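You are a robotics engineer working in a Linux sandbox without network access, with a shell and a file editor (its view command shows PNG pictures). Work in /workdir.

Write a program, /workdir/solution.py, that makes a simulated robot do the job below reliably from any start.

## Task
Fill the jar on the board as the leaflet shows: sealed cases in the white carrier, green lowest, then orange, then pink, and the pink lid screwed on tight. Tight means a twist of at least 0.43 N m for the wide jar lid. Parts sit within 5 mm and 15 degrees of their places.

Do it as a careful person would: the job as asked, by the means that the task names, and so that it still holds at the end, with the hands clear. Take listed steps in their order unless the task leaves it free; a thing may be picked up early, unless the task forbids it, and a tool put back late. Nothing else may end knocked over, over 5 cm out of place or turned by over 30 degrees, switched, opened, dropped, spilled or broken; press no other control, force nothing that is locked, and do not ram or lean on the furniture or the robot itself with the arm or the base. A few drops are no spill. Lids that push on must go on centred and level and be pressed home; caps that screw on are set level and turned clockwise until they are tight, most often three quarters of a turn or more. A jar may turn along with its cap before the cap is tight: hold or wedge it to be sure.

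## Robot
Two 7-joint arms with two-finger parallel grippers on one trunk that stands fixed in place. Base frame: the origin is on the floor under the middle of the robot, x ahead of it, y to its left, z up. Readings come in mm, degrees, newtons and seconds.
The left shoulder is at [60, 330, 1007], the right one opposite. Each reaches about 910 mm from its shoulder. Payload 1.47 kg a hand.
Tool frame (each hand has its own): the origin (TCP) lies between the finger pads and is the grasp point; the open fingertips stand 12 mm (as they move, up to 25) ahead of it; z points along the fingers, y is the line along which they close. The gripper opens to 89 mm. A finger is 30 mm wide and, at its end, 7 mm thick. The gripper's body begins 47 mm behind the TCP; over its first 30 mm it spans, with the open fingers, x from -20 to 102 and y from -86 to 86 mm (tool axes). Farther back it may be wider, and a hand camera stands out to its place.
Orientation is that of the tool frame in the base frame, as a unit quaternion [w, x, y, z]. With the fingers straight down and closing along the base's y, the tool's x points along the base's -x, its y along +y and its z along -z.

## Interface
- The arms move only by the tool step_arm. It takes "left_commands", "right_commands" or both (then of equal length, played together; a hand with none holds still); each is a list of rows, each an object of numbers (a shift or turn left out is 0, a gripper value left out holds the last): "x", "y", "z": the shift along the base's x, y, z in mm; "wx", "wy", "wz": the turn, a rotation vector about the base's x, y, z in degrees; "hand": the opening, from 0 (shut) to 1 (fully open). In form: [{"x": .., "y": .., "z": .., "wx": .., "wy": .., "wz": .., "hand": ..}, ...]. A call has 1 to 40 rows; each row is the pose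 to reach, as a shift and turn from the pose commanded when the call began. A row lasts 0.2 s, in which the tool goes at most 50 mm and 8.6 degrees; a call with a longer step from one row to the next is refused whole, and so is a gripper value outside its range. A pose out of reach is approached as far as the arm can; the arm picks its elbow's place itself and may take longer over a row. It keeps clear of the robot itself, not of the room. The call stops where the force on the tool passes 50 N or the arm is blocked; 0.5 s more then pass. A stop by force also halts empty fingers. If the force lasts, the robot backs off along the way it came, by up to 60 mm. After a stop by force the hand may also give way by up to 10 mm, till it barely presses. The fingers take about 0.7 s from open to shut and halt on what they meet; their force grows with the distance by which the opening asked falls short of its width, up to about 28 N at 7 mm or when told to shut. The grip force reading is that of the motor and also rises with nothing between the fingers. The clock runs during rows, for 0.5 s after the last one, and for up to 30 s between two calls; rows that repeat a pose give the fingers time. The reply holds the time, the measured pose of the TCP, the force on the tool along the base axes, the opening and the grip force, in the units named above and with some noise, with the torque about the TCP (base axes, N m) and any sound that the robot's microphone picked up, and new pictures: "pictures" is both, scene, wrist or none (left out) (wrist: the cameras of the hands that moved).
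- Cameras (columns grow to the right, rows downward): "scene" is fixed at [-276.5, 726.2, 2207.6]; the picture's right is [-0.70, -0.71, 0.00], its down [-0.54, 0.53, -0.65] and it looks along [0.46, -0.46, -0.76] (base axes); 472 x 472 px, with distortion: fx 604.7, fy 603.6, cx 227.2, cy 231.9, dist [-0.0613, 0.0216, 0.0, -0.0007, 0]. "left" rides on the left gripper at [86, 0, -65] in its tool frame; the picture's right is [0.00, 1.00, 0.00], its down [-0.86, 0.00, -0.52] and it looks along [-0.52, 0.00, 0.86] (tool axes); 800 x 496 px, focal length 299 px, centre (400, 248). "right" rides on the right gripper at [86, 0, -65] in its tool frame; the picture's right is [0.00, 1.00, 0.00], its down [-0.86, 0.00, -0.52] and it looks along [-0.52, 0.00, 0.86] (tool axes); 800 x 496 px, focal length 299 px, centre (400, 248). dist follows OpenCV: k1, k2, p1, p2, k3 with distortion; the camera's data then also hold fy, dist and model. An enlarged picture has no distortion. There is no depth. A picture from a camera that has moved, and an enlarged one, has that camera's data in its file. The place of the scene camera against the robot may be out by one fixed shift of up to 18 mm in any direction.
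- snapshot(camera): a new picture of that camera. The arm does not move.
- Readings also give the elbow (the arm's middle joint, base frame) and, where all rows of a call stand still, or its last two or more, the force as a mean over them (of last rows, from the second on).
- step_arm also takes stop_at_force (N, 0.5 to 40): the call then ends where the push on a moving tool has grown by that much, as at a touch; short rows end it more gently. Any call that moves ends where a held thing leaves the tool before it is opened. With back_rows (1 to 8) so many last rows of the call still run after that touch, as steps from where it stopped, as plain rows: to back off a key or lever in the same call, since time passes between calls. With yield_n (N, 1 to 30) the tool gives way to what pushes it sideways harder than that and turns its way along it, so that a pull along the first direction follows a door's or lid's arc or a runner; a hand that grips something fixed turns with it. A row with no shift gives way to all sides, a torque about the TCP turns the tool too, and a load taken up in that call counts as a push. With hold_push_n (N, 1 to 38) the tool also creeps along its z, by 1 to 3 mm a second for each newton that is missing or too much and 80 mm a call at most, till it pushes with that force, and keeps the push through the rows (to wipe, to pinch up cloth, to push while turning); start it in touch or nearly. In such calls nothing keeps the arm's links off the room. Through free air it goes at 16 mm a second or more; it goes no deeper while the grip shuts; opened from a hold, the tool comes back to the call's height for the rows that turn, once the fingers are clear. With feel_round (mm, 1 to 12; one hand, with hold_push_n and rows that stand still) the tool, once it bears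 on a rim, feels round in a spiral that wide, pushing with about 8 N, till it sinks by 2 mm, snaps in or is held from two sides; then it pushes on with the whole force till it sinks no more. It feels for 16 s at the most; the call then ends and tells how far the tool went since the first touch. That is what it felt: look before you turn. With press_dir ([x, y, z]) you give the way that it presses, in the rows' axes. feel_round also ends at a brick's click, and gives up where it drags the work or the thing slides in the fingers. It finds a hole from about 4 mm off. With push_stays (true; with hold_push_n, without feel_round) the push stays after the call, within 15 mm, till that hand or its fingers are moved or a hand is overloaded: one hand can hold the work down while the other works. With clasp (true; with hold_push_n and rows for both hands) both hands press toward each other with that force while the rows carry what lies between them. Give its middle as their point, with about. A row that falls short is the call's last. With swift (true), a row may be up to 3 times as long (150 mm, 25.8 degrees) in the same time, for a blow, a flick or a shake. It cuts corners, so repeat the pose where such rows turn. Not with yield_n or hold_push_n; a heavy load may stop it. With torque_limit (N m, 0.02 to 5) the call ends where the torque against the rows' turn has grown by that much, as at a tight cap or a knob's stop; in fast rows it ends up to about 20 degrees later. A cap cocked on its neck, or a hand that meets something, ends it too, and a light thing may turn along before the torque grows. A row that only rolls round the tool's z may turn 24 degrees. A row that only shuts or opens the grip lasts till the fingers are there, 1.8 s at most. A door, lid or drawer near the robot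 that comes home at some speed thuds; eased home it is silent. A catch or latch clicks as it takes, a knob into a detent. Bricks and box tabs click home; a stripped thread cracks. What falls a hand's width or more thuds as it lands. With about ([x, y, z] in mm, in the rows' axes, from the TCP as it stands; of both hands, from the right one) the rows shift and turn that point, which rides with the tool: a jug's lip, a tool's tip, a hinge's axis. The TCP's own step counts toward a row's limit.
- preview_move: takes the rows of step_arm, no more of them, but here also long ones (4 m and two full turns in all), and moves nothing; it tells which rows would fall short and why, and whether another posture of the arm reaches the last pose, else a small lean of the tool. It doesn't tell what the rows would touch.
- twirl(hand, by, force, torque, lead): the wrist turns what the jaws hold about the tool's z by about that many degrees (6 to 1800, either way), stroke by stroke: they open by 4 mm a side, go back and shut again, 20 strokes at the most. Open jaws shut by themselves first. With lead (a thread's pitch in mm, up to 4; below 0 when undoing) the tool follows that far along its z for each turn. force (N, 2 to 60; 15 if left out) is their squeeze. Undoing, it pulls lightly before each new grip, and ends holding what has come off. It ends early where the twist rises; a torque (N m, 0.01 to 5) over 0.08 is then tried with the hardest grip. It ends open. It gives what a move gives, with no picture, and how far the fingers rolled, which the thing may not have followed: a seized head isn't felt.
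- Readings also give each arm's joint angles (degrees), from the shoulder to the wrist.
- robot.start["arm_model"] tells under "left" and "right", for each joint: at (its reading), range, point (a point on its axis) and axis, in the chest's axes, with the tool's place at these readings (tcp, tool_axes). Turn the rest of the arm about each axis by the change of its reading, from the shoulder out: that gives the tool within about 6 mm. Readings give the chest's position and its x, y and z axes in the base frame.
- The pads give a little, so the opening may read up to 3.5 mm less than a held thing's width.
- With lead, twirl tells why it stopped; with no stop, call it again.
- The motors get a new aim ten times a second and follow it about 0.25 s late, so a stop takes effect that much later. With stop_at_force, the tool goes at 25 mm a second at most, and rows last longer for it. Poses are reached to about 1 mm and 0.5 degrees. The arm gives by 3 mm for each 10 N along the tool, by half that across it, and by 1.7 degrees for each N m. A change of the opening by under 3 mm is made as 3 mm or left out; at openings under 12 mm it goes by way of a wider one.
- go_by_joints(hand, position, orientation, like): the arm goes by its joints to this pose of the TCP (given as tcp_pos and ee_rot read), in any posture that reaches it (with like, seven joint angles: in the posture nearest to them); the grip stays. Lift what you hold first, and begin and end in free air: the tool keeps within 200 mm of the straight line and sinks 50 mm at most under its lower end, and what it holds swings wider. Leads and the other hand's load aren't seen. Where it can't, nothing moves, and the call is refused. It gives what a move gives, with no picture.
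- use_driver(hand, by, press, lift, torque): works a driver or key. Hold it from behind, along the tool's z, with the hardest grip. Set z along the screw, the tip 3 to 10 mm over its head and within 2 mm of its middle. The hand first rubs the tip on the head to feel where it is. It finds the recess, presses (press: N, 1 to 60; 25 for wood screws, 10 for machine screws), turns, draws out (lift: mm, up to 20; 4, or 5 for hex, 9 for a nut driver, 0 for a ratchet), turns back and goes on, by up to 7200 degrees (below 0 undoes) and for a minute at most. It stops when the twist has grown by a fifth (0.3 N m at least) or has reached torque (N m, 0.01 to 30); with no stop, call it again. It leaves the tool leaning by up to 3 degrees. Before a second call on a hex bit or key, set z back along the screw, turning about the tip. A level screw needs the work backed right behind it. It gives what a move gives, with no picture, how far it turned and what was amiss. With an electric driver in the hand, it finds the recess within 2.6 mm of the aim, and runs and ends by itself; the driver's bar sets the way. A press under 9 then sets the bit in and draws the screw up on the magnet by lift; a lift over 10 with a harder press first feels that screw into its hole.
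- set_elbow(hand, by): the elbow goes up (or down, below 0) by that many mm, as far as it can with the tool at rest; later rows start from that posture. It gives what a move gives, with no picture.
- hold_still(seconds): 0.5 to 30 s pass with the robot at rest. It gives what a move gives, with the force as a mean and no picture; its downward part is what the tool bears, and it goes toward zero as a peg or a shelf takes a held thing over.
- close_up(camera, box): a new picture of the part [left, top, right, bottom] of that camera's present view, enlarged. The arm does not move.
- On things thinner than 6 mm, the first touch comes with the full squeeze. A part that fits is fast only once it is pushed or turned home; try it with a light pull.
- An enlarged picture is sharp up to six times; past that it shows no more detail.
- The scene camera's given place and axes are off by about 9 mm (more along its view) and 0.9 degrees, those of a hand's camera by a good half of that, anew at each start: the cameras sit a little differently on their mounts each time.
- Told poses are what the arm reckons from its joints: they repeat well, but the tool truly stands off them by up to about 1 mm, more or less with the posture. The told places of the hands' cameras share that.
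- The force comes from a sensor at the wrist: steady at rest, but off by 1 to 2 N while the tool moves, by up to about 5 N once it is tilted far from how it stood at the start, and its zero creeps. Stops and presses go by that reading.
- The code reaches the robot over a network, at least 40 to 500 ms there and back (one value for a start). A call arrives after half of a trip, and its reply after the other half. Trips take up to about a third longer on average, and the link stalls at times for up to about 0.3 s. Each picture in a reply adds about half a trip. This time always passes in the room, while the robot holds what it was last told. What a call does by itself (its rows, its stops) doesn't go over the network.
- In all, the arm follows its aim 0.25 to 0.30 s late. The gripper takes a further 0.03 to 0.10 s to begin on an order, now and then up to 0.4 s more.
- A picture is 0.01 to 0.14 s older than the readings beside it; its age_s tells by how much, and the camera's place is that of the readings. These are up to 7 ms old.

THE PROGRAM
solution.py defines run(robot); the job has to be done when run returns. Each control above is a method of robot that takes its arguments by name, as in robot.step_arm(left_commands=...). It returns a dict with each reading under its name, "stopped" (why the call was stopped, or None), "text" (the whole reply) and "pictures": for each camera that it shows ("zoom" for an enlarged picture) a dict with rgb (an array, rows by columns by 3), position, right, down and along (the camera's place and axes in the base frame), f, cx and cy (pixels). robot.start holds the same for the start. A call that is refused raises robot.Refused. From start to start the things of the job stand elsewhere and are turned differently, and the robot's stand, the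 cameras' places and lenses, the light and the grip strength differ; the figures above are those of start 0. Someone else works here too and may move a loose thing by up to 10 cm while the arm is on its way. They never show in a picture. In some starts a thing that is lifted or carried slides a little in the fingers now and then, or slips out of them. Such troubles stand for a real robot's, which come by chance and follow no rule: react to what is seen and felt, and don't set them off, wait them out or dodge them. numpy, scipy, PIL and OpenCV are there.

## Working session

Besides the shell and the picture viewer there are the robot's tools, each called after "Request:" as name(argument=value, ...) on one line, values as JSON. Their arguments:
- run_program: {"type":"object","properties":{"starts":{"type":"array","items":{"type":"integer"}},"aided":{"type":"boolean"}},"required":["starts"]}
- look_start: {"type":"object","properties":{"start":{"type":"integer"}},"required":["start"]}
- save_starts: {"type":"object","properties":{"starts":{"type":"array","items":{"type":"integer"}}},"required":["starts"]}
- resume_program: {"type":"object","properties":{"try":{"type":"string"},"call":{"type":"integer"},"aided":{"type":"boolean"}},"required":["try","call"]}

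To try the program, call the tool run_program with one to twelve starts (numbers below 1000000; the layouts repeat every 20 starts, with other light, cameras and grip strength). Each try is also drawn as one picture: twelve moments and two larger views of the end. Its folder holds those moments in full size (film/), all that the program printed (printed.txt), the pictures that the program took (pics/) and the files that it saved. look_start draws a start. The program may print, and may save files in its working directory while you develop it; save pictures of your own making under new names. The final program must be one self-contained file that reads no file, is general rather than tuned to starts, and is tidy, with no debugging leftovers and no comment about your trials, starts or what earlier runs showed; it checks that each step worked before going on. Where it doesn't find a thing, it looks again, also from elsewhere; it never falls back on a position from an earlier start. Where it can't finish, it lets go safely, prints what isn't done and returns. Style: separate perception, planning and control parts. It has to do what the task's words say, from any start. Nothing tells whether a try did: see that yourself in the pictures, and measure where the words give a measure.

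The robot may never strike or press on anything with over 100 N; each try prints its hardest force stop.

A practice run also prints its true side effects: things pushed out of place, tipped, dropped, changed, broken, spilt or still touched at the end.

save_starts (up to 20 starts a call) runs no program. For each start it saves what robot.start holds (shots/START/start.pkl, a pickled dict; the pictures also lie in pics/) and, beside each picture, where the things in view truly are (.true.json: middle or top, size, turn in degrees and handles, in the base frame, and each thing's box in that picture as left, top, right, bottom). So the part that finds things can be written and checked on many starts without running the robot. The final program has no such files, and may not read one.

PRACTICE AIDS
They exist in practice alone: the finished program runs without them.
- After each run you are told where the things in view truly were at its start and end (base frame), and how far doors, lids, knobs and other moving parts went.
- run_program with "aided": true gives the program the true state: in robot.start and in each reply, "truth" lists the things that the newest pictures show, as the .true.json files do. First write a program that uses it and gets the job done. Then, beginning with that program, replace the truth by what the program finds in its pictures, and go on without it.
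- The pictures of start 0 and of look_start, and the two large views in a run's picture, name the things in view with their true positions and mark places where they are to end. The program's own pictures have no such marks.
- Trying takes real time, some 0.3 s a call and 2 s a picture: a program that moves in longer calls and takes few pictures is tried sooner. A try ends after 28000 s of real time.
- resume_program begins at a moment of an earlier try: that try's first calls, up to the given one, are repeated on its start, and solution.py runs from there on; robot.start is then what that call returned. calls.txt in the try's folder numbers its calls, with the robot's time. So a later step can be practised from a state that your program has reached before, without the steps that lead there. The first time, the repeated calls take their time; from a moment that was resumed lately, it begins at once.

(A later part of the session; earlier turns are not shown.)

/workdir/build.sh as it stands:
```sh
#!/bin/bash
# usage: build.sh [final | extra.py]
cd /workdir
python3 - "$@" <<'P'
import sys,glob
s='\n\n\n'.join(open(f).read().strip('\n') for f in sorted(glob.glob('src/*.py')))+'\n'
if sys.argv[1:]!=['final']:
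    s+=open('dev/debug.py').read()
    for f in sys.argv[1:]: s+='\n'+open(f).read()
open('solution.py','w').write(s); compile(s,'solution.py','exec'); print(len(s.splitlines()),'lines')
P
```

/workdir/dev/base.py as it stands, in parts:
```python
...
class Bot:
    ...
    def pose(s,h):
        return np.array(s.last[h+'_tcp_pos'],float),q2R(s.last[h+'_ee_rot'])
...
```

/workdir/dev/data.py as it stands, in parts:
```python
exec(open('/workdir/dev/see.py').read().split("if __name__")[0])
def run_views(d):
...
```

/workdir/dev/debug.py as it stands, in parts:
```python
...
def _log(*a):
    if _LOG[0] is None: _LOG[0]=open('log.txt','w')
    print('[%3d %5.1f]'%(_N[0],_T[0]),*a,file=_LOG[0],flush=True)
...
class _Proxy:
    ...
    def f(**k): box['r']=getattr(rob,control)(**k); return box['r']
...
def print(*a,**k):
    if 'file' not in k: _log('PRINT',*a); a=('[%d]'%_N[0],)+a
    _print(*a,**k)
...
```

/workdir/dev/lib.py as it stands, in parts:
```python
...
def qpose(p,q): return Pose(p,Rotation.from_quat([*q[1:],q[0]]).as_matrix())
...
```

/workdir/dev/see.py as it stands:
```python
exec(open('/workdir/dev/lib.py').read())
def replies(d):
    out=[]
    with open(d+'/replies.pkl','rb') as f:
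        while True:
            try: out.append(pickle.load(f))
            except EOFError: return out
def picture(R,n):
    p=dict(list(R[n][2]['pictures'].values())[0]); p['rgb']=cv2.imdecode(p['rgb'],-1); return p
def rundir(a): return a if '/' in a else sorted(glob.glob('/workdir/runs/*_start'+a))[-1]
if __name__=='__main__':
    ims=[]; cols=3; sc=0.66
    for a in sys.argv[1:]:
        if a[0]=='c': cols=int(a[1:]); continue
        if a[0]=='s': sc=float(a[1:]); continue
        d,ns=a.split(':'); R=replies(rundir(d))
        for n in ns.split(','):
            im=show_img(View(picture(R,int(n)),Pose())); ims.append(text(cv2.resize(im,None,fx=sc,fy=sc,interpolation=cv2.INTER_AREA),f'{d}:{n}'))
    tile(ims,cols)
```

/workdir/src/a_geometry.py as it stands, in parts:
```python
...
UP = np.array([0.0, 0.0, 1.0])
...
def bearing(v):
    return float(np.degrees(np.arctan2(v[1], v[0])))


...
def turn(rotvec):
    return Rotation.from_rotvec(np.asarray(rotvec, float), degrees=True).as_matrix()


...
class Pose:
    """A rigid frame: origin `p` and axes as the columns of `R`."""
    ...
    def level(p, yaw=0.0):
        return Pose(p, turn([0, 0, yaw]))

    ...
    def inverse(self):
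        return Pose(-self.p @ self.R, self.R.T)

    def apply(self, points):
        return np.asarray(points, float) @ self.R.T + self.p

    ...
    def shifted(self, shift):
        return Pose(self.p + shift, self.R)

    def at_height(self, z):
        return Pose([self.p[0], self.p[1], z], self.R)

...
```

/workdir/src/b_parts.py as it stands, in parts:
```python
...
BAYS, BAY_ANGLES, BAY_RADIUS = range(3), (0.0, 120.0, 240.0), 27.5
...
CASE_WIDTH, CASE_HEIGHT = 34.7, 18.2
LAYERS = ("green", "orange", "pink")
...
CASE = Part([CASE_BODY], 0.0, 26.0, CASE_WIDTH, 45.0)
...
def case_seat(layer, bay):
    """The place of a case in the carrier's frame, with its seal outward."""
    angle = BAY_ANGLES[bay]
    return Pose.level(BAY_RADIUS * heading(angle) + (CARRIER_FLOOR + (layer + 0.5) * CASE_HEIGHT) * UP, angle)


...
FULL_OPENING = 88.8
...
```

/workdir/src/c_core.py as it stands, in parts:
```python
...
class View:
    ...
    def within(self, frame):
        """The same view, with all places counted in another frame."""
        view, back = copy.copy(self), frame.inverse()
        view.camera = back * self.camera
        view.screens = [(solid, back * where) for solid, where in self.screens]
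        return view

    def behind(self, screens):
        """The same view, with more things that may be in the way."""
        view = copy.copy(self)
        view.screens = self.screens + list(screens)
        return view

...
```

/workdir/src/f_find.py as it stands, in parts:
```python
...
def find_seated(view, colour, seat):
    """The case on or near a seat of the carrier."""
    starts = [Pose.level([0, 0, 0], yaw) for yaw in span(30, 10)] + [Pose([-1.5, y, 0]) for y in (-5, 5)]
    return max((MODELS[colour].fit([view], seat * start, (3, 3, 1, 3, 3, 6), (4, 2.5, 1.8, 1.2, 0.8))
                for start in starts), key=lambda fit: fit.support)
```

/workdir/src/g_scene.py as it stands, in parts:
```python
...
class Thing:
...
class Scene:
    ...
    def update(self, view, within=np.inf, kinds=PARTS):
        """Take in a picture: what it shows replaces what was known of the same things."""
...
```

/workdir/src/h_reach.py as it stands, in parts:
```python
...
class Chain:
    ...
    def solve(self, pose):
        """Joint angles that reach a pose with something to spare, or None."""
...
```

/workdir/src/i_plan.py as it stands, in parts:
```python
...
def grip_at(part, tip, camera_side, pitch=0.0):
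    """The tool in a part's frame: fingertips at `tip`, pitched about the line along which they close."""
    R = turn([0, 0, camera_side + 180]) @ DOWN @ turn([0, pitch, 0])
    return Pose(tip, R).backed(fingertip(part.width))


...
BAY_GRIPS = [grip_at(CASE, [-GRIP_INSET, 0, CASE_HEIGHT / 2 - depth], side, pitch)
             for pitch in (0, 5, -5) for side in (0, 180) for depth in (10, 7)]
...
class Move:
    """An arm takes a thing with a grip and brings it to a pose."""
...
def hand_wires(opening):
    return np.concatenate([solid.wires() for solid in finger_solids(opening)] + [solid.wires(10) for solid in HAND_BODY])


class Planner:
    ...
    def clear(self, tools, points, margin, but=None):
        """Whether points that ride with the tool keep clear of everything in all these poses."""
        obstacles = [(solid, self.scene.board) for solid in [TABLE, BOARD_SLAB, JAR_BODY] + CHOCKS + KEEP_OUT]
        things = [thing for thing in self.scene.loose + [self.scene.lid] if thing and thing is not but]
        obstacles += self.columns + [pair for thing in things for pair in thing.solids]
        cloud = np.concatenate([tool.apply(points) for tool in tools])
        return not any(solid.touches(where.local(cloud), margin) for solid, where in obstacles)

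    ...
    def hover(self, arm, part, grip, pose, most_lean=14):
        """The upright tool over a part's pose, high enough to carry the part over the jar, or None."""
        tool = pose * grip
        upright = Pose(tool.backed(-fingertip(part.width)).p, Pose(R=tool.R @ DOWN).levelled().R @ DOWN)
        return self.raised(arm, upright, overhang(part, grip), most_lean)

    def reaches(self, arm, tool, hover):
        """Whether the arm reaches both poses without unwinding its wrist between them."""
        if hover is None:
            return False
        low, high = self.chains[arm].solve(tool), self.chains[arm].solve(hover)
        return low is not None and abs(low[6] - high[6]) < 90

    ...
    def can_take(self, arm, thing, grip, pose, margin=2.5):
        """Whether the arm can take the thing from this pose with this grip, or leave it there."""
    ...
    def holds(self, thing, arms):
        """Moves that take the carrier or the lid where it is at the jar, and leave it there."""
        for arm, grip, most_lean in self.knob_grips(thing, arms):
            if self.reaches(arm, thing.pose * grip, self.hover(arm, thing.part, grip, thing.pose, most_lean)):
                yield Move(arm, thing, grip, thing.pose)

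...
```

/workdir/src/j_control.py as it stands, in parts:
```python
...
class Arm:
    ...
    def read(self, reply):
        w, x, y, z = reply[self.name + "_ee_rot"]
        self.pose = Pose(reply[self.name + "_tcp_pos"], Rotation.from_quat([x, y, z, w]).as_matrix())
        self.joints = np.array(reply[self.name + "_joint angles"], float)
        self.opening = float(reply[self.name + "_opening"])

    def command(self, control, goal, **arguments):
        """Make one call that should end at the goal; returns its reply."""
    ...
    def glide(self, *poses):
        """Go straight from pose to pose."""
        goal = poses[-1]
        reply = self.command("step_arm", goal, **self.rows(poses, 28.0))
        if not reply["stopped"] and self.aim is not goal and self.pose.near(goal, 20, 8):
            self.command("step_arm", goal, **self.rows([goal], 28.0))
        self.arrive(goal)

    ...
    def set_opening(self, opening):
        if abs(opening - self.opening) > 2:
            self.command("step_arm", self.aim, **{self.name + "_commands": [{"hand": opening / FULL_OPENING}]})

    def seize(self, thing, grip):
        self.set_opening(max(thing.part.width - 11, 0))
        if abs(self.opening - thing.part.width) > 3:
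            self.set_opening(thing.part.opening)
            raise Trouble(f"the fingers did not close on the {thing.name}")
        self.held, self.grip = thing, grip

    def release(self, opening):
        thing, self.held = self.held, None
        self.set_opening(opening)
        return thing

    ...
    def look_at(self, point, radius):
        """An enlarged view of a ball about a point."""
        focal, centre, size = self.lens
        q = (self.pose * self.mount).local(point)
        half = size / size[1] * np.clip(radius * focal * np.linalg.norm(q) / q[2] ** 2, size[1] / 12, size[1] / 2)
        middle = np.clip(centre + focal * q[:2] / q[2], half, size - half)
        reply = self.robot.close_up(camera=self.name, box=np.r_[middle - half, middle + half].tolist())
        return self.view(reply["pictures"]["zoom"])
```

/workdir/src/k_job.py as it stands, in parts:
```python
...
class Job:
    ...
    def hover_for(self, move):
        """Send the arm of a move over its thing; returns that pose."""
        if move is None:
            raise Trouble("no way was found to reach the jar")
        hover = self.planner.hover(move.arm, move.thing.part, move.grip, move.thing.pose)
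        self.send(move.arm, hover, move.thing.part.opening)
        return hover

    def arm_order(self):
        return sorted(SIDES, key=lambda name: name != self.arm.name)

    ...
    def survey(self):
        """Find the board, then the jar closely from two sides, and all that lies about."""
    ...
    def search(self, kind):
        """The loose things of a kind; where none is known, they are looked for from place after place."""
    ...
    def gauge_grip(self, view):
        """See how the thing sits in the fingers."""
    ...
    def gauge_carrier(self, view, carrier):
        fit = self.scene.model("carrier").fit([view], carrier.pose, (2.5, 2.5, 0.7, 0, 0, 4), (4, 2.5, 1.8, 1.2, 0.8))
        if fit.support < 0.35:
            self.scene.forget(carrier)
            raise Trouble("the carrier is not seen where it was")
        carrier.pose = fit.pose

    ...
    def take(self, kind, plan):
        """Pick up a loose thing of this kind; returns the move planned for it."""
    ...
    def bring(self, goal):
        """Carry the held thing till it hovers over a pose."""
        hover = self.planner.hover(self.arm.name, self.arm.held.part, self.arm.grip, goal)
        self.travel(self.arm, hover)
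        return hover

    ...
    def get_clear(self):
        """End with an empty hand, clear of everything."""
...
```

```bash
cd /workdir; cat > exp/odrop.py <<'P'
# depth, gap of the tips over the seat's top, opening, pitch, roll, inset
VARIANTS=[(10,8.2,39.2,0,0,4),(6,8.2,39.2,0,0,4),(6,3,39.2,0,0,4),(10,8.2,36.5,0,0,4),(16,8.2,39.2,0,0,4),(10,8.2,39.2,3,0,4),(10,8.2,39.2,0,2.5,4),(6,5,39.2,0,0,11)]
DURATION=1500
def RESUME(robot):
    job=Job(_Proxy(robot,robot.start)); job.survey(); sc=job.scene; P=job.planner; Z=sc.board.p[2]
    t0=_time.time()
    car=job.search('carrier')[0]; job.hover_for(next(P.holds(car,job.arm_order()))); job.gauge_carrier(job.arm.look_at(car.middle,66),car); car.pose=car.pose.at_height(Z)
    up=lambda t,h=Z+150: t.at_height(h)
    st={}
    def planner(layer):
        def plan(cases):
            for a in ([st['arm']] if st else job.arm_order()):
                for c in cases:
                    for g in ([BAY_GRIPS[0]] if layer==0 else [BAY_GRIPS[0],BAY_GRIPS[2]]):
                        for b in ([st['bay']] if st else BAYS):
                            seat=car.pose*case_seat(layer,b)
                            j=job.chains[a].solve(seat*g); h=P.hover(a,CASE,g,seat,0)
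                            if j is None or abs(j[6])>160 or not P.reaches(a,seat*g,h): continue
                            if not P.clear([seat*g],hand_wires(46),3,but=car): continue
                            if P.can_take(a,c,g,c.pose): return Move(a,c,g,seat,b)
        return plan
    for layer in (0,1):
        for attempt in range(4):
            try: m=job.take(LAYERS[layer],planner(layer)); break
            except Trouble as t: print('trouble',t); job.get_clear()
        st.update(arm=m.arm,bay=m.bay); arm=job.arm; hover=job.bring(m.goal)
        view=arm.look_at(car.middle,66); job.gauge_grip(view); job.gauge_carrier(view.behind(arm.held.solids),car); car.pose=car.pose.at_height(Z)
        tool=(car.pose*case_seat(layer,m.bay)*arm.grip); tool=tool.at_height(max(tool.p[2]+0.7,Z+54))
        arm.glide(tool.shifted(60*UP),tool); arm.release(39.2); arm.glide(hover)
    bay=st['bay']; side=0 if m.grip is BAY_GRIPS[0] else 180; arm.set_opening(46); k=int(Z*10)%len(VARIANTS); v=None
    while True:
        view=arm.look_at(car.pose.apply(30*UP),62)
        job.gauge_carrier(view,car); car.pose=car.pose.at_height(Z)
        _depth[0]+=1; f=find_seated(view.behind(car.solids).within(car.pose),'orange',case_seat(1,bay)); _depth[0]-=1
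        d=case_seat(1,bay).inverse()*f.pose; sc.packed={(1,bay):f}
        if v is not None: _log('DROP',v,'%.1f %.1f %.1f %.1f %.2f'%(d.yaw,d.p[0],d.p[1],d.tilt,f.support))
        if f.support<0.45 or _time.time()-t0>DURATION: return
        v=k%len(VARIANTS); k+=1; depth,gap,op,pitch,roll,inset=VARIANTS[v]
        seat=car.pose*case_seat(1,bay); g=grip_at(CASE,[-inset,0,CASE_HEIGHT/2-depth],side)
        tool=seat*Pose.level([min(d.p[0],inset-1),d.p[1]/2,0],d.yaw/2)*g; g2=Pose(g.p+[min(d.p[0],inset-1)-d.p[0],0,0],g.R)
        arm.glide(tool.shifted(25*UP),tool)
        try: arm.seize(Thing('orange',seat),g2)
        except Trouble as t: print(t); return
        goal=seat.shifted((gap+depth)*UP)*Pose(R=turn([roll,pitch,0]))*g2
        arm.glide(tool.shifted(40*UP),goal.shifted(20*UP),goal.shifted(5*UP),goal,goal)
        arm.release(op)
        rows=arm.rows([up(goal)],28.0); rows[arm.name+'_commands'][-1]['hand']=46/FULL_OPENING
        arm.command('step_arm',up(goal),**rows)
P
cat > dev/odrops.py <<'P'
import sys,glob,numpy as np
np.set_printoptions(precision=1,suppress=True,linewidth=200)
R=[]
for a in sys.argv[1:]:
  for d in sorted(glob.glob('/workdir/runs/%s_start*'%a)):
    r=[list(map(float,l.split('DROP')[1].split())) for l in open(d+'/log.txt') if ' DROP ' in l]; R+=r; print(d[-3:],len(r),end='; ')
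print(); R=np.array(R)
for v in sorted(set(R[:,0])):
    r=R[R[:,0]==v]; y=np.sort(np.abs(r[:,1])); o=np.sort(np.hypot(r[:,2],r[:,3]))
    print(int(v),len(r),'yaw rms %.1f'%np.sqrt((y**2).mean()),y[-3:],'x %.1f±%.1f'%(r[:,2].mean(),r[:,2].std()),'y %.1f±%.1f'%(r[:,3].mean(),r[:,3].std()),'off rms %.1f'%np.sqrt((o**2).mean()),o[-5:],'>3.3|11: %.0f%%'%(100*np.mean((np.hypot(r[:,2],r[:,3])>3.3)|(abs(r[:,1])>11))))
P
./build.sh exp/odrop.py
```

```text
2039 lines
```

Request:
run_program(starts=[321,322,324,325,326,329,341,344], aided=true)

```text
start 321: the program ran to its end; ended at 243 s after 161 calls; force stops 0; side effects: none; picture: runs/021_start321/film.png
truly, at the start (base frame, mm): case carrier middle [455.0, -40.0, 805.0], turned -60.0 degrees; sealed case middle [536.0, 83.0, 770.0], turned -18.0 degrees; sealed case middle [678.0, 139.0, 764.0], turned 89.0 degrees; sealed case middle [484.0, -239.0, 770.0], turned -163.0 degrees; sealed case middle [603.0, 219.0, 770.0], turned -123.0 degrees; sealed case middle [445.0, 198.0, 770.0], turned -145.0 degrees; sealed case middle [384.0, -243.0, 767.0], turned -71.0 degrees; sealed case middle [509.0, 191.0, 770.0], turned 110.0 degrees; sealed case middle [472.0, -169.0, 770.0], turned -30.0 degrees; sealed case middle [650.0, 57.0, 770.0], turned 81.0 degrees; wide jar lid middle [585.0, -225.0, 782.0], turned -90.0 degrees; wide jar middle [587.0, -40.0, 810.0], turned -90.0 degrees; jar board middle [527.0, -40.0, 759.0], turned -90.0 degrees; case lid middle [703.0, 292.0, 769.0], turned to -0.0 degrees (shut 0.0, open 170.0); jar lid middle [755.0, -98.0, 859.0], turned -160.0 degrees; spare case middle [703.0, 292.0, 759.0], turned -96.0 degrees
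truly, at the end (base frame, mm): case carrier middle [454.0, -43.0, 805.0], turned -59.0 degrees; sealed case middle [536.0, 83.0, 770.0], turned -18.0 degrees; sealed case middle [678.0, 139.0, 764.0], turned 89.0 degrees; sealed case middle [426.0, -44.0, 774.0], turned -92.0 degrees; sealed case middle [603.0, 219.0, 770.0], turned -123.0 degrees; sealed case middle [427.0, -45.0, 800.0], turned -67.0 degrees; sealed case middle [383.0, -243.0, 767.0], turned -71.0 degrees; sealed case middle [509.0, 191.0, 770.0], turned 110.0 degrees; sealed case middle [472.0, -169.0, 770.0], turned -30.0 degrees; sealed case middle [650.0, 57.0, 770.0], turned 81.0 degrees; wide jar lid middle [585.0, -225.0, 782.0], turned -90.0 degrees; jar board middle [527.0, -40.0, 759.0], turned -90.0 degrees; wide jar middle [587.0, -40.0, 810.0], turned -90.0 degrees; jar lid middle [755.0, -98.0, 859.0], turned -160.0 degrees; knobbed jar middle [755.0, -98.0, 800.0], turned -160.0 degrees; case lid middle [844.0, -63.0, 784.0], turned to -0.0 degrees (shut 0.0, open 170.0)
truly, parts that move: case lid turns from 0 (shut) to 170 (open) degrees: -0 at the start, -0 to -0 on the way, -0 at the end; case lid turns from 0 (shut) to 170 (open) degrees: -0 at the start, -0 to -0 on the way, -0 at the end; case lid turns from 0 (shut) to 170 (open) degrees: -0 at the start, -0 to -0 on the way, -0 at the end
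[19] trouble no way was found to take the green case
calls 161 robot s 242.7 real s 499

start 322: the program ran to its end; ended at 47 s after 23 calls; force stops 0; side effects: none; picture: runs/021_start322/film.png
truly, at the start (base frame, mm): case carrier middle [305.0, -40.0, 805.0], turned -60.0 degrees; sealed case middle [483.0, 63.0, 770.0], turned -178.0 degrees; sealed case middle [413.0, 238.0, 770.0], turned 17.0 degrees; sealed case middle [302.0, -174.0, 770.0], turned -80.0 degrees; sealed case middle [305.0, 120.0, 770.0], turned 88.0 degrees; sealed case middle [404.0, -151.0, 770.0], turned -37.0 degrees; sealed case middle [250.0, -270.0, 770.0], turned 55.0 degrees; sealed case middle [521.0, 141.0, 767.0], turned -69.0 degrees; sealed case middle [390.0, 74.0, 770.0], turned -93.0 degrees; sealed case middle [244.0, 232.0, 770.0], turned -176.0 degrees; wide jar lid middle [407.0, -303.0, 782.0], turned -87.0 degrees; jar lid middle [605.0, -98.0, 859.0], turned -160.0 degrees; wide jar middle [437.0, -40.0, 810.0], turned -90.0 degrees; jar board middle [377.0, -40.0, 759.0], turned -90.0 degrees; jar leaflet middle [620.0, -375.0, 883.0], turned -90.0 degrees; knobbed jar middle [605.0, -98.0, 800.0], turned -160.0 degrees
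truly, at the end (base frame, mm): case carrier middle [305.0, -40.0, 805.0], turned -60.0 degrees; sealed case middle [483.0, 63.0, 770.0], turned -178.0 degrees; sealed case middle [413.0, 238.0, 770.0], turned 17.0 degrees; sealed case middle [302.0, -174.0, 770.0], turned -80.0 degrees; sealed case middle [305.0, 120.0, 770.0], turned 88.0 degrees; sealed case middle [404.0, -151.0, 770.0], turned -37.0 degrees; sealed case middle [250.0, -270.0, 770.0], turned 55.0 degrees; sealed case middle [521.0, 141.0, 767.0], turned -69.0 degrees; sealed case middle [390.0, 74.0, 770.0], turned -93.0 degrees; sealed case middle [244.0, 232.0, 770.0], turned -176.0 degrees; wide jar lid middle [407.0, -303.0, 782.0], turned -87.0 degrees; wide jar middle [437.0, -40.0, 810.0], turned -90.0 degrees; jar board middle [377.0, -40.0, 759.0], turned -90.0 degrees; jar lid middle [605.0, -98.0, 859.0], turned -160.0 degrees; case lid middle [553.0, 292.0, 769.0], turned to -0.0 degrees (shut 0.0, open 170.0); knobbed jar middle [605.0, -98.0, 800.0], turned -160.0 degrees
truly, parts that move: case lid turns from 0 (shut) to 170 (open) degrees: -0 at the start, -0 to -0 on the way, -0 at the end; case lid turns from 0 (shut) to 170 (open) degrees: -0 at the start, -0 to -0 on the way, -0 at the end; case lid turns from 0 (shut) to 170 (open) degrees: -0 at the start, -0 to -0 on the way, -0 at the end
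[19] trouble no way was found to take the green case
[19] trouble no way was found to take the green case
[22] trouble no way was found to take the green case
[23] trouble no way was found to take the green case
Traceback (most recent call last):
  File "solution.py", line 1986, in run
    if 'RESUME' in globals(): RESUME(robot)
                              ~~~~~~^^^^^^^
  File "solution.py", line 2017, in RESUME
    st.update(arm=m.arm,bay=m.bay); arm=job.arm; hover=job.bring(m.goal)
                  ^
UnboundLocalError: cannot access local variable 'm' where it is not associated with a value

calls 23 robot s 41.3 real s 118

start 324: the program ran to its end; ended at 411 s after 250 calls; force stops 0; side effects: none; picture: runs/021_start324/film.png
truly, at the start (base frame, mm): case carrier middle [355.0, 10.0, 805.0], turned -60.0 degrees; sealed case middle [509.0, 283.0, 770.0], turned -47.0 degrees; sealed case middle [334.0, 245.0, 770.0], turned -110.0 degrees; sealed case middle [283.0, -188.0, 766.0], turned -34.0 degrees; sealed case middle [444.0, 238.0, 770.0], turned -63.0 degrees; sealed case middle [448.0, 155.0, 770.0], turned -158.0 degrees; sealed case middle [305.0, -265.0, 770.0], turned 141.0 degrees; sealed case middle [506.0, 182.0, 770.0], turned -96.0 degrees; sealed case middle [377.0, -243.0, 770.0], turned -113.0 degrees; sealed case middle [309.0, 188.0, 770.0], turned 94.0 degrees; wide jar lid middle [485.0, -175.0, 782.0], turned -90.0 degrees; wide jar middle [487.0, 10.0, 810.0], turned -90.0 degrees; jar board middle [427.0, 10.0, 759.0], turned -90.0 degrees; jar lid middle [655.0, -48.0, 859.0], turned -160.0 degrees; case lid middle [603.0, 342.0, 769.0], turned to -0.0 degrees (shut 0.0, open 170.0); spare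 case middle [603.0, 342.0, 759.0], turned -96.0 degrees
truly, at the end (base frame, mm): case carrier middle [359.0, 5.0, 805.0], turned -59.0 degrees; sealed case middle [509.0, 283.0, 770.0], turned -47.0 degrees; sealed case middle [332.0, 6.0, 774.0], turned -93.0 degrees; sealed case middle [282.0, -188.0, 766.0], turned -33.0 degrees; sealed case middle [444.0, 238.0, 770.0], turned -63.0 degrees; sealed case middle [333.0, 3.0, 792.0], turned -88.0 degrees; sealed case middle [305.0, -265.0, 770.0], turned 141.0 degrees; sealed case middle [506.0, 182.0, 770.0], turned -96.0 degrees; sealed case middle [377.0, -243.0, 770.0], turned -113.0 degrees; sealed case middle [309.0, 188.0, 770.0], turned 94.0 degrees; wide jar lid middle [485.0, -175.0, 782.0], turned -90.0 degrees; jar board middle [427.0, 10.0, 759.0], turned -90.0 degrees; wide jar middle [487.0, 10.0, 810.0], turned -90.0 degrees; jar lid middle [655.0, -48.0, 859.0], turned -160.0 degrees; knobbed jar middle [655.0, -48.0, 800.0], turned -160.0 degrees; earplug middle [736.0, -11.0, 758.0], turned -81.0 degrees
truly, parts that move: case lid turns from 0 (shut) to 170 (open) degrees: -0 at the start, -0 to -0 on the way, -0 at the end; case lid turns from 0 (shut) to 170 (open) degrees: -0 at the start, -0 to -0 on the way, -0 at the end; case lid turns from 0 (shut) to 170 (open) degrees: -0 at the start, -0 to -0 on the way, -0 at the end; case lid turns from 0 (shut) to 170 (open) degrees: -0 at the start, -0 to -0 on the way, -0 at the end
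36, in RESUME
    arm.glide(tool.shifted(40*UP),goal.shifted(20*UP),goal.shifted(5*UP),goal,goal)
    ~~~~~~~~~^^^^^^^^^^^^^^^^^^^^^^^^^^^^^^^^^^^^^^^^^^^^^^^^^^^^^^^^^^^^^^^^^^^^^^
  File "solution.py", line 1337, in glide
    reply = self.command("step_arm", goal, **self.rows(poses, 28.0))
  File "solution.py", line 1883, in _command
    try: return _cmd(self,control,goal,**kw)
                ~~~~^^^^^^^^^^^^^^^^^^^^^^^^
  File "solution.py", line 1311, in command
    raise Trouble(f"the {lost.name} slipped out of the fingers")
<run_path>.Trouble: the orange case slipped out of the fingers

calls 250 robot s 410.9 real s 878

start 325: the program ran to its end; ended at 209 s after 118 calls; force stops 0; side effects: none; picture: runs/021_start325/film.png
truly, at the start (base frame, mm): case carrier middle [305.0, 60.0, 805.0], turned -60.0 degrees; sealed case middle [496.0, 310.0, 770.0], turned 92.0 degrees; sealed case middle [476.0, 174.0, 770.0], turned -82.0 degrees; sealed case middle [478.0, -43.0, 770.0], turned -89.0 degrees; sealed case middle [284.0, 215.0, 770.0], turned -141.0 degrees; sealed case middle [414.0, 215.0, 770.0], turned -5.0 degrees; sealed case middle [282.0, -201.0, 770.0], turned 58.0 degrees; sealed case middle [378.0, 339.0, 770.0], turned 78.0 degrees; sealed case middle [318.0, -100.0, 770.0], turned 66.0 degrees; sealed case middle [343.0, 192.0, 770.0], turned 0.0 degrees; wide jar lid middle [419.0, -226.0, 781.0], turned -116.0 degrees; jar leaflet middle [620.0, -275.0, 883.0], turned -90.0 degrees; jar lid middle [605.0, 2.0, 859.0], turned -160.0 degrees; wide jar middle [437.0, 60.0, 810.0], turned -90.0 degrees; jar board middle [377.0, 60.0, 759.0], turned -90.0 degrees; knobbed jar middle [605.0, 2.0, 800.0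], turned -160.0 degrees
truly, at the end (base frame, mm): case carrier middle [305.0, 62.0, 805.0], turned -61.0 degrees; sealed case middle [279.0, 61.0, 774.0], turned -90.0 degrees; sealed case middle [476.0, 174.0, 770.0], turned -82.0 degrees; sealed case middle [478.0, -43.0, 770.0], turned -89.0 degrees; sealed case middle [279.0, 56.0, 804.0], turned -89.0 degrees; sealed case middle [414.0, 215.0, 770.0], turned -5.0 degrees; sealed case middle [282.0, -201.0, 770.0], turned 58.0 degrees; sealed case middle [378.0, 339.0, 770.0], turned 78.0 degrees; sealed case middle [318.0, -100.0, 770.0], turned 66.0 degrees; sealed case middle [343.0, 192.0, 770.0], turned 0.0 degrees; wide jar lid middle [419.0, -226.0, 781.0], turned -116.0 degrees; jar board middle [377.0, 60.0, 759.0], turned -90.0 degrees; wide jar middle [437.0, 60.0, 810.0], turned -90.0 degrees; jar lid middle [605.0, 2.0, 859.0], turned -160.0 degrees; knobbed jar middle [605.0, 2.0, 800.0], turned -160.0 degrees; case lid middle [694.0, 37.0, 784.0], turned to -0.0 degrees (shut 0.0, open 170.0)
truly, parts that move: case lid turns from 0 (shut) to 170 (open) degrees: -0 at the start, -0 to -0 on the way, -0 at the end; case lid turns from 0 (shut) to 170 (open) degrees: -0 at the start, -0 to -0 on the way, -0 at the end; case lid turns from 0 (shut) to 170 (open) degrees: -0 at the start, -0 to -0 on the way, -0 at the end
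calls 118 robot s 208.6 real s 412

start 326: the program ran to its end; ended at 412 s after 299 calls; force stops 0; side effects: none; picture: runs/021_start326/film.png
truly, at the start (base frame, mm): case carrier middle [355.0, 10.0, 805.0], turned -60.0 degrees; sealed case middle [499.0, 302.0, 765.0], turned -90.0 degrees; sealed case middle [523.0, 110.0, 770.0], turned 36.0 degrees; sealed case middle [304.0, -170.0, 770.0], turned 15.0 degrees; sealed case middle [295.0, -115.0, 770.0], turned -175.0 degrees; sealed case middle [315.0, 192.0, 770.0], turned 104.0 degrees; sealed case middle [361.0, -266.0, 770.0], turned -4.0 degrees; sealed case middle [551.0, 261.0, 770.0], turned 1.0 degrees; sealed case middle [352.0, -100.0, 770.0], turned -98.0 degrees; sealed case middle [466.0, 109.0, 770.0], turned 176.0 degrees; wide jar lid middle [476.0, -195.0, 782.0], turned 82.0 degrees; wide jar middle [487.0, 10.0, 810.0], turned -90.0 degrees; jar board middle [427.0, 10.0, 759.0], turned -90.0 degrees; jar lid middle [655.0, -48.0, 859.0], turned -160.0 degrees; knobbed jar middle [655.0, -48.0, 800.0], turned -160.0 degrees; jar leaflet middle [670.0, -325.0, 883.0], turned -90.0 degrees
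truly, at the end (base frame, mm): case carrier middle [351.0, -8.0, 805.0], turned -48.0 degrees; sealed case middle [499.0, 302.0, 765.0], turned -90.0 degrees; sealed case middle [523.0, 110.0, 770.0], turned 36.0 degrees; sealed case middle [325.0, -9.0, 774.0], turned -80.0 degrees; sealed case middle [324.0, -3.0, 792.0], turned -86.0 degrees; sealed case middle [315.0, 192.0, 770.0], turned 104.0 degrees; sealed case middle [361.0, -266.0, 770.0], turned -4.0 degrees; sealed case middle [551.0, 261.0, 770.0], turned 1.0 degrees; sealed case middle [352.0, -100.0, 770.0], turned -98.0 degrees; sealed case middle [466.0, 109.0, 770.0], turned 176.0 degrees; wide jar lid middle [476.0, -195.0, 782.0], turned 82.0 degrees; jar board middle [427.0, 10.0, 759.0], turned -90.0 degrees; wide jar middle [487.0, 10.0, 810.0], turned -90.0 degrees; jar lid middle [655.0, -48.0, 859.0], turned -160.0 degrees; knobbed jar middle [655.0, -48.0, 800.0], turned -160.0 degrees; earplug middle [739.0, -52.0, 775.0], turned -79.0 degrees
truly, parts that move: case lid turns from 0 (shut) to 170 (open) degrees: -0 at the start, -0 to -0 on the way, -0 at the end
calls 299 robot s 411.9 real s 934

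start 329: the program ran to its end; ended at 44 s after 23 calls; force stops 0; side effects: none; picture: runs/021_start329/film.png
truly, at the start (base frame, mm): case carrier middle [305.0, -40.0, 805.0], turned -60.0 degrees; sealed case middle [366.0, 157.0, 770.0], turned 3.0 degrees; sealed case middle [459.0, 130.0, 770.0], turned -163.0 degrees; sealed case middle [312.0, -183.0, 770.0], turned -91.0 degrees; sealed case middle [524.0, 69.0, 766.0], turned 118.0 degrees; sealed case middle [386.0, 68.0, 770.0], turned 165.0 degrees; sealed case middle [232.0, -268.0, 766.0], turned -18.0 degrees; sealed case middle [490.0, 194.0, 770.0], turned -10.0 degrees; sealed case middle [324.0, -311.0, 770.0], turned 17.0 degrees; sealed case middle [230.0, 209.0, 766.0], turned 46.0 degrees; wide jar lid middle [435.0, -225.0, 782.0], turned -90.0 degrees; jar leaflet middle [620.0, -375.0, 883.0], turned -90.0 degrees; jar lid middle [605.0, -98.0, 859.0], turned -160.0 degrees; wide jar middle [437.0, -40.0, 810.0], turned -90.0 degrees; knobbed jar middle [605.0, -98.0, 800.0], turned -160.0 degrees; jar board middle [377.0, -40.0, 759.0], turned -90.0 degrees
truly, at the end (base frame, mm): case carrier middle [305.0, -40.0, 805.0], turned -60.0 degrees; sealed case middle [366.0, 157.0, 770.0], turned 3.0 degrees; sealed case middle [459.0, 130.0, 770.0], turned -163.0 degrees; sealed case middle [312.0, -183.0, 770.0], turned -91.0 degrees; sealed case middle [524.0, 69.0, 766.0], turned 118.0 degrees; sealed case middle [386.0, 68.0, 770.0], turned 165.0 degrees; sealed case middle [232.0, -268.0, 766.0], turned -18.0 degrees; sealed case middle [490.0, 194.0, 770.0], turned -10.0 degrees; sealed case middle [324.0, -311.0, 770.0], turned 17.0 degrees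; sealed case middle [230.0, 209.0, 766.0], turned 46.0 degrees; wide jar lid middle [435.0, -225.0, 782.0], turned -90.0 degrees; wide jar middle [437.0, -40.0, 810.0], turned -90.0 degrees; jar board middle [377.0, -40.0, 759.0], turned -90.0 degrees; jar lid middle [605.0, -98.0, 859.0], turned -160.0 degrees; case lid middle [553.0, 292.0, 769.0], turned to -0.0 degrees (shut 0.0, open 170.0); knobbed jar middle [605.0, -98.0, 800.0], turned -160.0 degrees
truly, parts that move: case lid turns from 0 (shut) to 170 (open) degrees: -0 at the start, -0 to -0 on the way, -0 at the end; case lid turns from 0 (shut) to 170 (open) degrees: -0 at the start, -0 to -0 on the way, -0 at the end; case lid turns from 0 (shut) to 170 (open) degrees: -0 at the start, -0 to -0 on the way, -0 at the end
[19] trouble no way was found to take the green case
[19] trouble no way was found to take the green case
[22] trouble no way was found to take the green case
[23] trouble no way was found to take the green case
Traceback (most recent call last):
  File "solution.py", line 1986, in run
    if 'RESUME' in globals(): RESUME(robot)
                              ~~~~~~^^^^^^^
  File "solution.py", line 2017, in RESUME
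    st.update(arm=m.arm,bay=m.bay); arm=job.arm; hover=job.bring(m.goal)
                  ^
UnboundLocalError: cannot access local variable 'm' where it is not associated with a value

calls 23 robot s 39.2 real s 122

start 341: the program ran to its end; ended at 538 s after 343 calls; force stops 0; side effects: none; picture: runs/021_start341/film.png
truly, at the start (base frame, mm): case carrier middle [455.0, -40.0, 805.0], turned -60.0 degrees; sealed case middle [536.0, 83.0, 770.0], turned -18.0 degrees; sealed case middle [678.0, 139.0, 764.0], turned 89.0 degrees; sealed case middle [484.0, -239.0, 770.0], turned -163.0 degrees; sealed case middle [603.0, 219.0, 770.0], turned -123.0 degrees; sealed case middle [445.0, 198.0, 770.0], turned -145.0 degrees; sealed case middle [384.0, -243.0, 767.0], turned -71.0 degrees; sealed case middle [509.0, 191.0, 770.0], turned 110.0 degrees; sealed case middle [472.0, -169.0, 770.0], turned -30.0 degrees; sealed case middle [650.0, 57.0, 770.0], turned 81.0 degrees; wide jar lid middle [585.0, -225.0, 782.0], turned -90.0 degrees; wide jar middle [587.0, -40.0, 810.0], turned -90.0 degrees; jar board middle [527.0, -40.0, 759.0], turned -90.0 degrees; jar lid middle [755.0, -98.0, 859.0], turned -160.0 degrees; knobbed jar middle [755.0, -98.0, 800.0], turned -160.0 degrees; jar leaflet middle [770.0, -375.0, 883.0], turned -90.0 degrees
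truly, at the end (base frame, mm): case carrier middle [468.0, -43.0, 805.0], turned -56.0 degrees; sealed case middle [448.0, 77.0, 770.0], turned -14.0 degrees; sealed case middle [678.0, 139.0, 764.0], turned 89.0 degrees; sealed case middle [440.0, -46.0, 774.0], turned -80.0 degrees; sealed case middle [603.0, 219.0, 770.0], turned -123.0 degrees; sealed case middle [438.0, -43.0, 792.0], turned -57.0 degrees; sealed case middle [383.0, -243.0, 766.0], turned -71.0 degrees; sealed case middle [509.0, 191.0, 770.0], turned 110.0 degrees; sealed case middle [472.0, -169.0, 770.0], turned -30.0 degrees; sealed case middle [650.0, 57.0, 770.0], turned 81.0 degrees; wide jar lid middle [585.0, -225.0, 782.0], turned -90.0 degrees; jar board middle [527.0, -40.0, 759.0], turned -90.0 degrees; wide jar middle [587.0, -40.0, 810.0], turned -90.0 degrees; knobbed jar middle [755.0, -98.0, 800.0], turned -160.0 degrees; jar lid middle [755.0, -98.0, 859.0], turned -160.0 degrees; earplug middle [836.0, -61.0, 758.0], turned -81.0 degrees
truly, parts that move: case lid turns from 0 (shut) to 170 (open) degrees: -0 at the start, -0 to -0 on the way, -0 at the end; case lid turns from 0 (shut) to 170 (open) degrees: -0 at the start, -0 to -0 on the way, -0 at the end; case lid turns from 0 (shut) to 170 (open) degrees: -0 at the start, -0 to -0 on the way, -0 at the end
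[21] trouble the green case is no longer where it was seen
[343] the fingers did not close on the orange case
calls 343 robot s 537.9 real s 1138

start 344: the program ran to its end; ended at 557 s after 338 calls; force stops 0; side effects: jar carrier is still touched; sealed orange is still touched; picture: runs/021_start344/film.png
truly, at the start (base frame, mm): case carrier middle [355.0, 10.0, 805.0], turned -60.0 degrees; sealed case middle [509.0, 283.0, 770.0], turned -47.0 degrees; sealed case middle [334.0, 245.0, 770.0], turned -110.0 degrees; sealed case middle [283.0, -188.0, 766.0], turned -34.0 degrees; sealed case middle [444.0, 238.0, 770.0], turned -63.0 degrees; sealed case middle [448.0, 155.0, 770.0], turned -158.0 degrees; sealed case middle [305.0, -265.0, 770.0], turned 141.0 degrees; sealed case middle [506.0, 182.0, 770.0], turned -96.0 degrees; sealed case middle [377.0, -243.0, 770.0], turned -113.0 degrees; sealed case middle [309.0, 188.0, 770.0], turned 94.0 degrees; wide jar lid middle [485.0, -175.0, 782.0], turned -90.0 degrees; wide jar middle [487.0, 10.0, 810.0], turned -90.0 degrees; jar board middle [427.0, 10.0, 759.0], turned -90.0 degrees; jar lid middle [655.0, -48.0, 859.0], turned -160.0 degrees; case lid middle [603.0, 342.0, 769.0], turned to -0.0 degrees (shut 0.0, open 170.0); spare case middle [603.0, 342.0, 759.0], turned -96.0 degrees
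truly, at the end (base frame, mm): case carrier middle [360.0, 16.0, 805.0], turned -51.0 degrees; sealed case middle [509.0, 283.0, 770.0], turned -47.0 degrees; sealed case middle [331.0, 12.0, 774.0], turned -81.0 degrees; sealed case middle [282.0, -188.0, 766.0], turned -33.0 degrees; sealed case middle [444.0, 238.0, 770.0], turned -63.0 degrees; sealed case middle [336.0, 8.0, 826.0], turned -84.0 degrees; sealed case middle [305.0, -265.0, 770.0], turned 141.0 degrees; sealed case middle [506.0, 182.0, 770.0], turned -96.0 degrees; sealed case middle [377.0, -243.0, 770.0], turned -113.0 degrees; sealed case middle [309.0, 188.0, 770.0], turned 94.0 degrees; wide jar lid middle [485.0, -175.0, 782.0], turned -90.0 degrees; jar board middle [427.0, 10.0, 759.0], turned -90.0 degrees; wide jar middle [487.0, 10.0, 810.0], turned -90.0 degrees; jar lid middle [655.0, -48.0, 859.0], turned -160.0 degrees; knobbed jar middle [655.0, -48.0, 800.0], turned -160.0 degrees; earplug middle [736.0, -11.0, 758.0], turned -81.0 degrees
truly, parts that move: case lid turns from 0 (shut) to 170 (open) degrees: -0 at the start, -0 to -0 on the way, -0 at the end; ceiling light switch turns from -6 (shut) to 6 (open) degrees: -6 at the start, -6 to -6 on the way, -6 at the end; case lid turns from 0 (shut) to 170 (open) degrees: -0 at the start, -0 to -0 on the way, -0 at the end; case lid turns from 0 (shut) to 170 (open) degrees: -0 at the start, -0 to -0 on the way, -0 at the end; case lid turns from 0 (shut) to 170 (open) degrees: -0 at the start, -0 to -0 on the way, -0 at the end
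le "solution.py", line 1986, in run
    if 'RESUME' in globals(): RESUME(robot)
                              ~~~~~~^^^^^^^
  File "solution.py", line 2036, in RESUME
    arm.glide(tool.shifted(40*UP),goal.shifted(20*UP),goal.shifted(5*UP),goal,goal)
    ~~~~~~~~~^^^^^^^^^^^^^^^^^^^^^^^^^^^^^^^^^^^^^^^^^^^^^^^^^^^^^^^^^^^^^^^^^^^^^^
  File "solution.py", line 1340, in glide
    self.arrive(goal)
    ~~~~~~~~~~~^^^^^^
  File "solution.py", line 1316, in arrive
    raise Blocked(f"the {self.name} arm was stopped short of its goal")
<run_path>.Blocked: the right arm was stopped short of its goal

calls 338 robot s 557.1 real s 1235
```

```bash
cd /workdir; python3 dev/odrops.py 021; for s in 321 325; do grep DROP runs/021_start$s/log.txt | tail -2; done; grep DROP runs/021_start326/log.txt | cut -c18- | tr '\n' ';' | cut -c1-1200
```

```text
321 19; 322 0; 324 34; 325 12; 326 43; 329 0; 341 49; 344 49; 
0 26 yaw rms 2.1 [2.8 5.5 6.2] x -0.7±0.8 y 2.7±2.3 off rms 3.7 [5.3 5.5 5.8 5.8 5.9] >3.3|11: 42%
1 26 yaw rms 2.2 [4.  4.1 5.4] x -0.3±0.6 y 1.0±2.1 off rms 2.4 [3.3 3.4 4.1 4.2 5. ] >3.3|11: 19%
2 27 yaw rms 2.9 [ 2.9  3.7 12.3] x 0.0±1.1 y 0.9±1.7 off rms 2.3 [3.2 3.6 3.6 3.8 3.9] >3.3|11: 15%
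3 29 yaw rms 8.6 [12.5 21.8 28.7] x 0.4±1.5 y 0.6±3.1 off rms 3.5 [4.4 5.2 5.8 6.3 7.7] >3.3|11: 48%
4 25 yaw rms 5.6 [ 8.5  9.1 22.1] x 0.1±1.5 y 1.0±3.7 off rms 4.1 [5.4 5.9 6.4 7.4 9.2] >3.3|11: 44%
5 24 yaw rms 4.0 [ 6.1  8.2 12.4] x -0.2±1.3 y 1.9±2.3 off rms 3.2 [4.  4.1 4.7 5.  5.3] >3.3|11: 50%
6 24 yaw rms 4.3 [ 5.1  5.6 18.2] x -0.8±1.2 y 2.3±2.3 off rms 3.6 [5.  5.2 5.3 5.5 8.1] >3.3|11: 46%
7 25 yaw rms 3.3 [ 4.5  5.6 11.8] x -0.5±0.9 y 1.4±2.5 off rms 3.1 [3.5 3.6 5.3 5.8 6.3] >3.3|11: 28%
[155 234.6] DROP 3 11.7 1.6 -2.1 0.3 0.76
[161 242.7] DROP 4 -1.6 -1.1 -7.3 0.4 0.24
[113 200.7] DROP 2 -2.4 2.8 0.3 0.4 0.81
[118 208.6] DROP 3 4.0 -2.5 5.2 1.0 0.28
1 -0.2 0.9 0.6 0.6 0.79;2 -0.6 -1.9 3.1 0.9 0.80;3 2.2 -0.6 0.8 0.6 0.78;4 1.3 -1.8 3.9 0.8 0.81;5 1.3 -1.4 3.3 0.8 0.82;6 -18.2 1.5 -1.7 0.3 0.77;7 -11.8 1.3 2.1 0.9 0.83;0 -5.5 0.7 1.9 0.6 0.82;1 3.1 -0.9 1.9 1.1 0.81;2 2.0 -1.6 2.4 0.9 0.82;3 -9.5 1.7 1.5 0.4 0.83;4 -3.6 -0.3 -2.8 0.2 0.79;5 -0.3 -1.9 -2.4 0.5 0.79;6 0.2 -0.9 2.7 0.6 0.82;7 -1.8 -1.3 2.6 0.8 0.82;0 -0.2 -2.0 3.9 0.6 0.83;1 1.3 -0.1 -0.0 1.0 0.76;2 -0.3 -1.7 2.7 0.6 0.84;3 5.9 -0.2 3.9 0.7 0.84;4 -3.5 -0.1 -2.1 0.2 0.77;5 12.4 3.0 -0.0 0.5 0.82;6 2.3 -1.5 2.4 1.1 0.83;7 4.4 -0.3 3.3 0.6 0.82;0 -1.6 -1.7 3.7 0.8 0.83;1 -0.9 0.6 0.9 0.2 0.80;2 -2.4 -0.3 0.8 0.5 0.83;3 7.2 -0.1 3.5 0.8 0.85;4 0.0 -1.3 4.3 0.9 0.84;5 6.1 -0.6 3.8 0.6 0.87;6 -0.1 -1.9 2.8 0.7 0.84;7 -1.0 0.3 1.0 0.5 0.84;0 1.6 -1.2 2.1 0.6 0.84;1 4.0 0.2 1.6 0.8 0.85;2 0.5 0.3 -0.4 0.3 0.85;3 1.7 -1.7 4.1 0.7 0.86;4 -3.1 0.1 1.2 0.3 0.82;5 0.7 -1.4 3.8 0.7 0.87;6 1.6 -1.3 2.0 0.6 0.85;7 -3.0 -1.3 3.3 0.5 0.84;0 1.0 -1.7 5.0 0.5 0.86;1 0.8 -1.3 4.8 0.6 0.86;2 -1.3 1.3 0.6 0.3 0.84;3 -1.3 -0.7 -5.2 0.9 0.35;
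```

```bash
cd /workdir; for s in 321 324 325 326 341 344; do grep -E "go_b" runs/021_start$s/log.txt | tail -1 | cut -c1-50 | tr '\n' ' '; python3 - <<P
import numpy as np,pickle
r=np.array([list(map(float,l.split('DROP')[1].split())) for l in open('/workdir/runs/021_start$s/log.txt') if ' DROP ' in l]); print(r[:,3].mean().round(1), r[:,3].std().round(1), end=' ')
exec(open('/workdir/dev/see.py').read().split("if __name__")[0])
R=replies('/workdir/runs/021_start$s'); h=[kw['camera'] for c,kw,r in R if c=='close_up'][-1]; r=[r for c,kw,r in R if c=='step_arm'][-1]; print(h,'tool x bearing %.0f'%bearing(qpose(r[h+'_tcp_pos'],r[h+'_ee_rot']).R[:,0]))
P
done; grep -v drift runs/021_start326/log.txt | sed -n '150,166p' | cut -c1-170
```

```text
[ 44  82.1] r go_b  [433.7 -41.2 924.5] err [-0.   0.2 3.6 right tool x bearing -178
[ 41  79.2] r go_b  [332.3   9.6 926.9] err [-0.   1.2 2.1 right tool x bearing -179
[ 42  95.9] l go_b  [283.2  59.4 924.2] err [ 0.2  0.1 3.0 left tool x bearing 179
[ 41  74.5] r go_b  [333.    9.2 924.8] err [ 0.5  1.8 2.2 right tool x bearing -168
[ 47  92.8] r go_b  [433.7 -40.5 924.9] err [ 0.3  1.4 2.2 right tool x bearing -164
[ 41  76.3] r go_b  [331.4  10.8 926.5] err [-0.4  2.2 2.9 right tool x bearing -175
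[109 164.1] r step  [331.    0.7 831.2] err [ 0.3  0.1 -0.2  0.  -0.1 -0. ] open 35.2 F [0.0, 0.4, 0.1] T [-0.07, 0.01, 0.01] j7 -135  
[110 165.9] r step  [330.7   0.3 909.7] err [-0.  -0.3  0.3 -0.1 -0.1 -0. ] open 46.0 F [0.0, 0.1, 0.2] T [-0.02, 0.01, 0.0] j7 -136  
[111 165.9]    fit ['carrier'] sup 0.68 [353.6   3.3 760.3] yaw 66.3 tilt 0.0 moved [-0.5 -0.   0.9 -0.  -0.  -0.1]
[111 165.9] DROP 3 -9.5 1.7 1.5 0.4 0.83
[112 168.1] r step  [329.   -0.9 807.3] err [ 0.3 -0.3  0.1 -0.3  0.1  0. ] open 46.0 F [-0.1, 0.6, 0.0] T [-0.1, 0.0, 0.0] j7 -129  
[113 169.1] r step  [328.8  -1.3 807.1] err [ 0.1 -0.7 -0.1  0.2  0.1  0. ] open 35.2 F [-0.1, 0.2, -0.1] T [-0.04, -0.02, 0.01] j7 -130  
[114 171.0] r step  [330.2   0.6 831.6] err [-0.  -0.1  0.2 -0.1 -0.1  0.1] open 35.2 F [0.0, 0.3, 0.1] T [-0.05, 0.01, 0.01] j7 -134  
[115 172.2] r step  [330.3   0.6 831.6] err [ 0.1 -0.1  0.2 -0.1 -0.1  0.1] open 38.9 F [-0.1, 0.4, 0.2] T [-0.06, -0.01, 0.01] j7 -134  
[116 174.0] r step  [330.2   0.5 909.5] err [-0.  -0.2  0.1  0.  -0.2  0.1] open 46.0 F [-0.1, 0.2, 0.0] T [-0.04, 0.0, 0.0] j7 -136  
[117 174.0]    fit ['carrier'] sup 0.67 [352.9   0.6 760.3] yaw 68.0 tilt 0.0 moved [-0.6 -2.7  0.9 -0.  -0.   1.6]
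[117 174.0] DROP 4 -3.6 -0.3 -2.8 0.2 0.79
[118 176.2] r step  [330.2  -1.4 812.9] err [ 0.5  0.  -0.3 -0.1 -0.1  0.3] open 46.0 F [0.0, 0.2, 0.0] T [-0.04, 0.0, 0.0] j7 -134  
[119 177.2] r step  [329.8  -1.9 813.1] err [ 0.1 -0.5 -0.1 -0.1 -0.1  0.3] open 34.8 F [-0.2, 0.4, 0.4] T [-0.05, -0.02, 0.0] j7 -134  
[120 179.1] r step  [328.9  -2.9 832.1] err [ 0.5 -0.   0.6  0.   0.1 -0.2] open 34.8 F [-0.1, 0.1, 0.0] T [-0.04, 0.0, 0.0] j7 -133  
[121 180.2] r step  [328.9  -2.9 832.1] err [ 0.5 -0.   0.6  0.   0.1 -0.2] open 38.9 F [-0.3, 0.2, 0.2] T [-0.04, -0.03, 0.0] j7 -133  
[122 182.0] r step  [329.1  -2.8 909.2] err [ 0.7  0.1 -0.2  0.1 -0.1 -0.1] open 46.0 F [-0.2, 0.4, -0.1] T [-0.06, -0.02, 0.0] j7 -136  
[123 182.0]    fit ['carrier'] sup 0.65 [353.    0.4 760.3] yaw 68.1 tilt 0.0 moved [ 0.1 -0.2  0.9 -0.  -0.   0.1]
```

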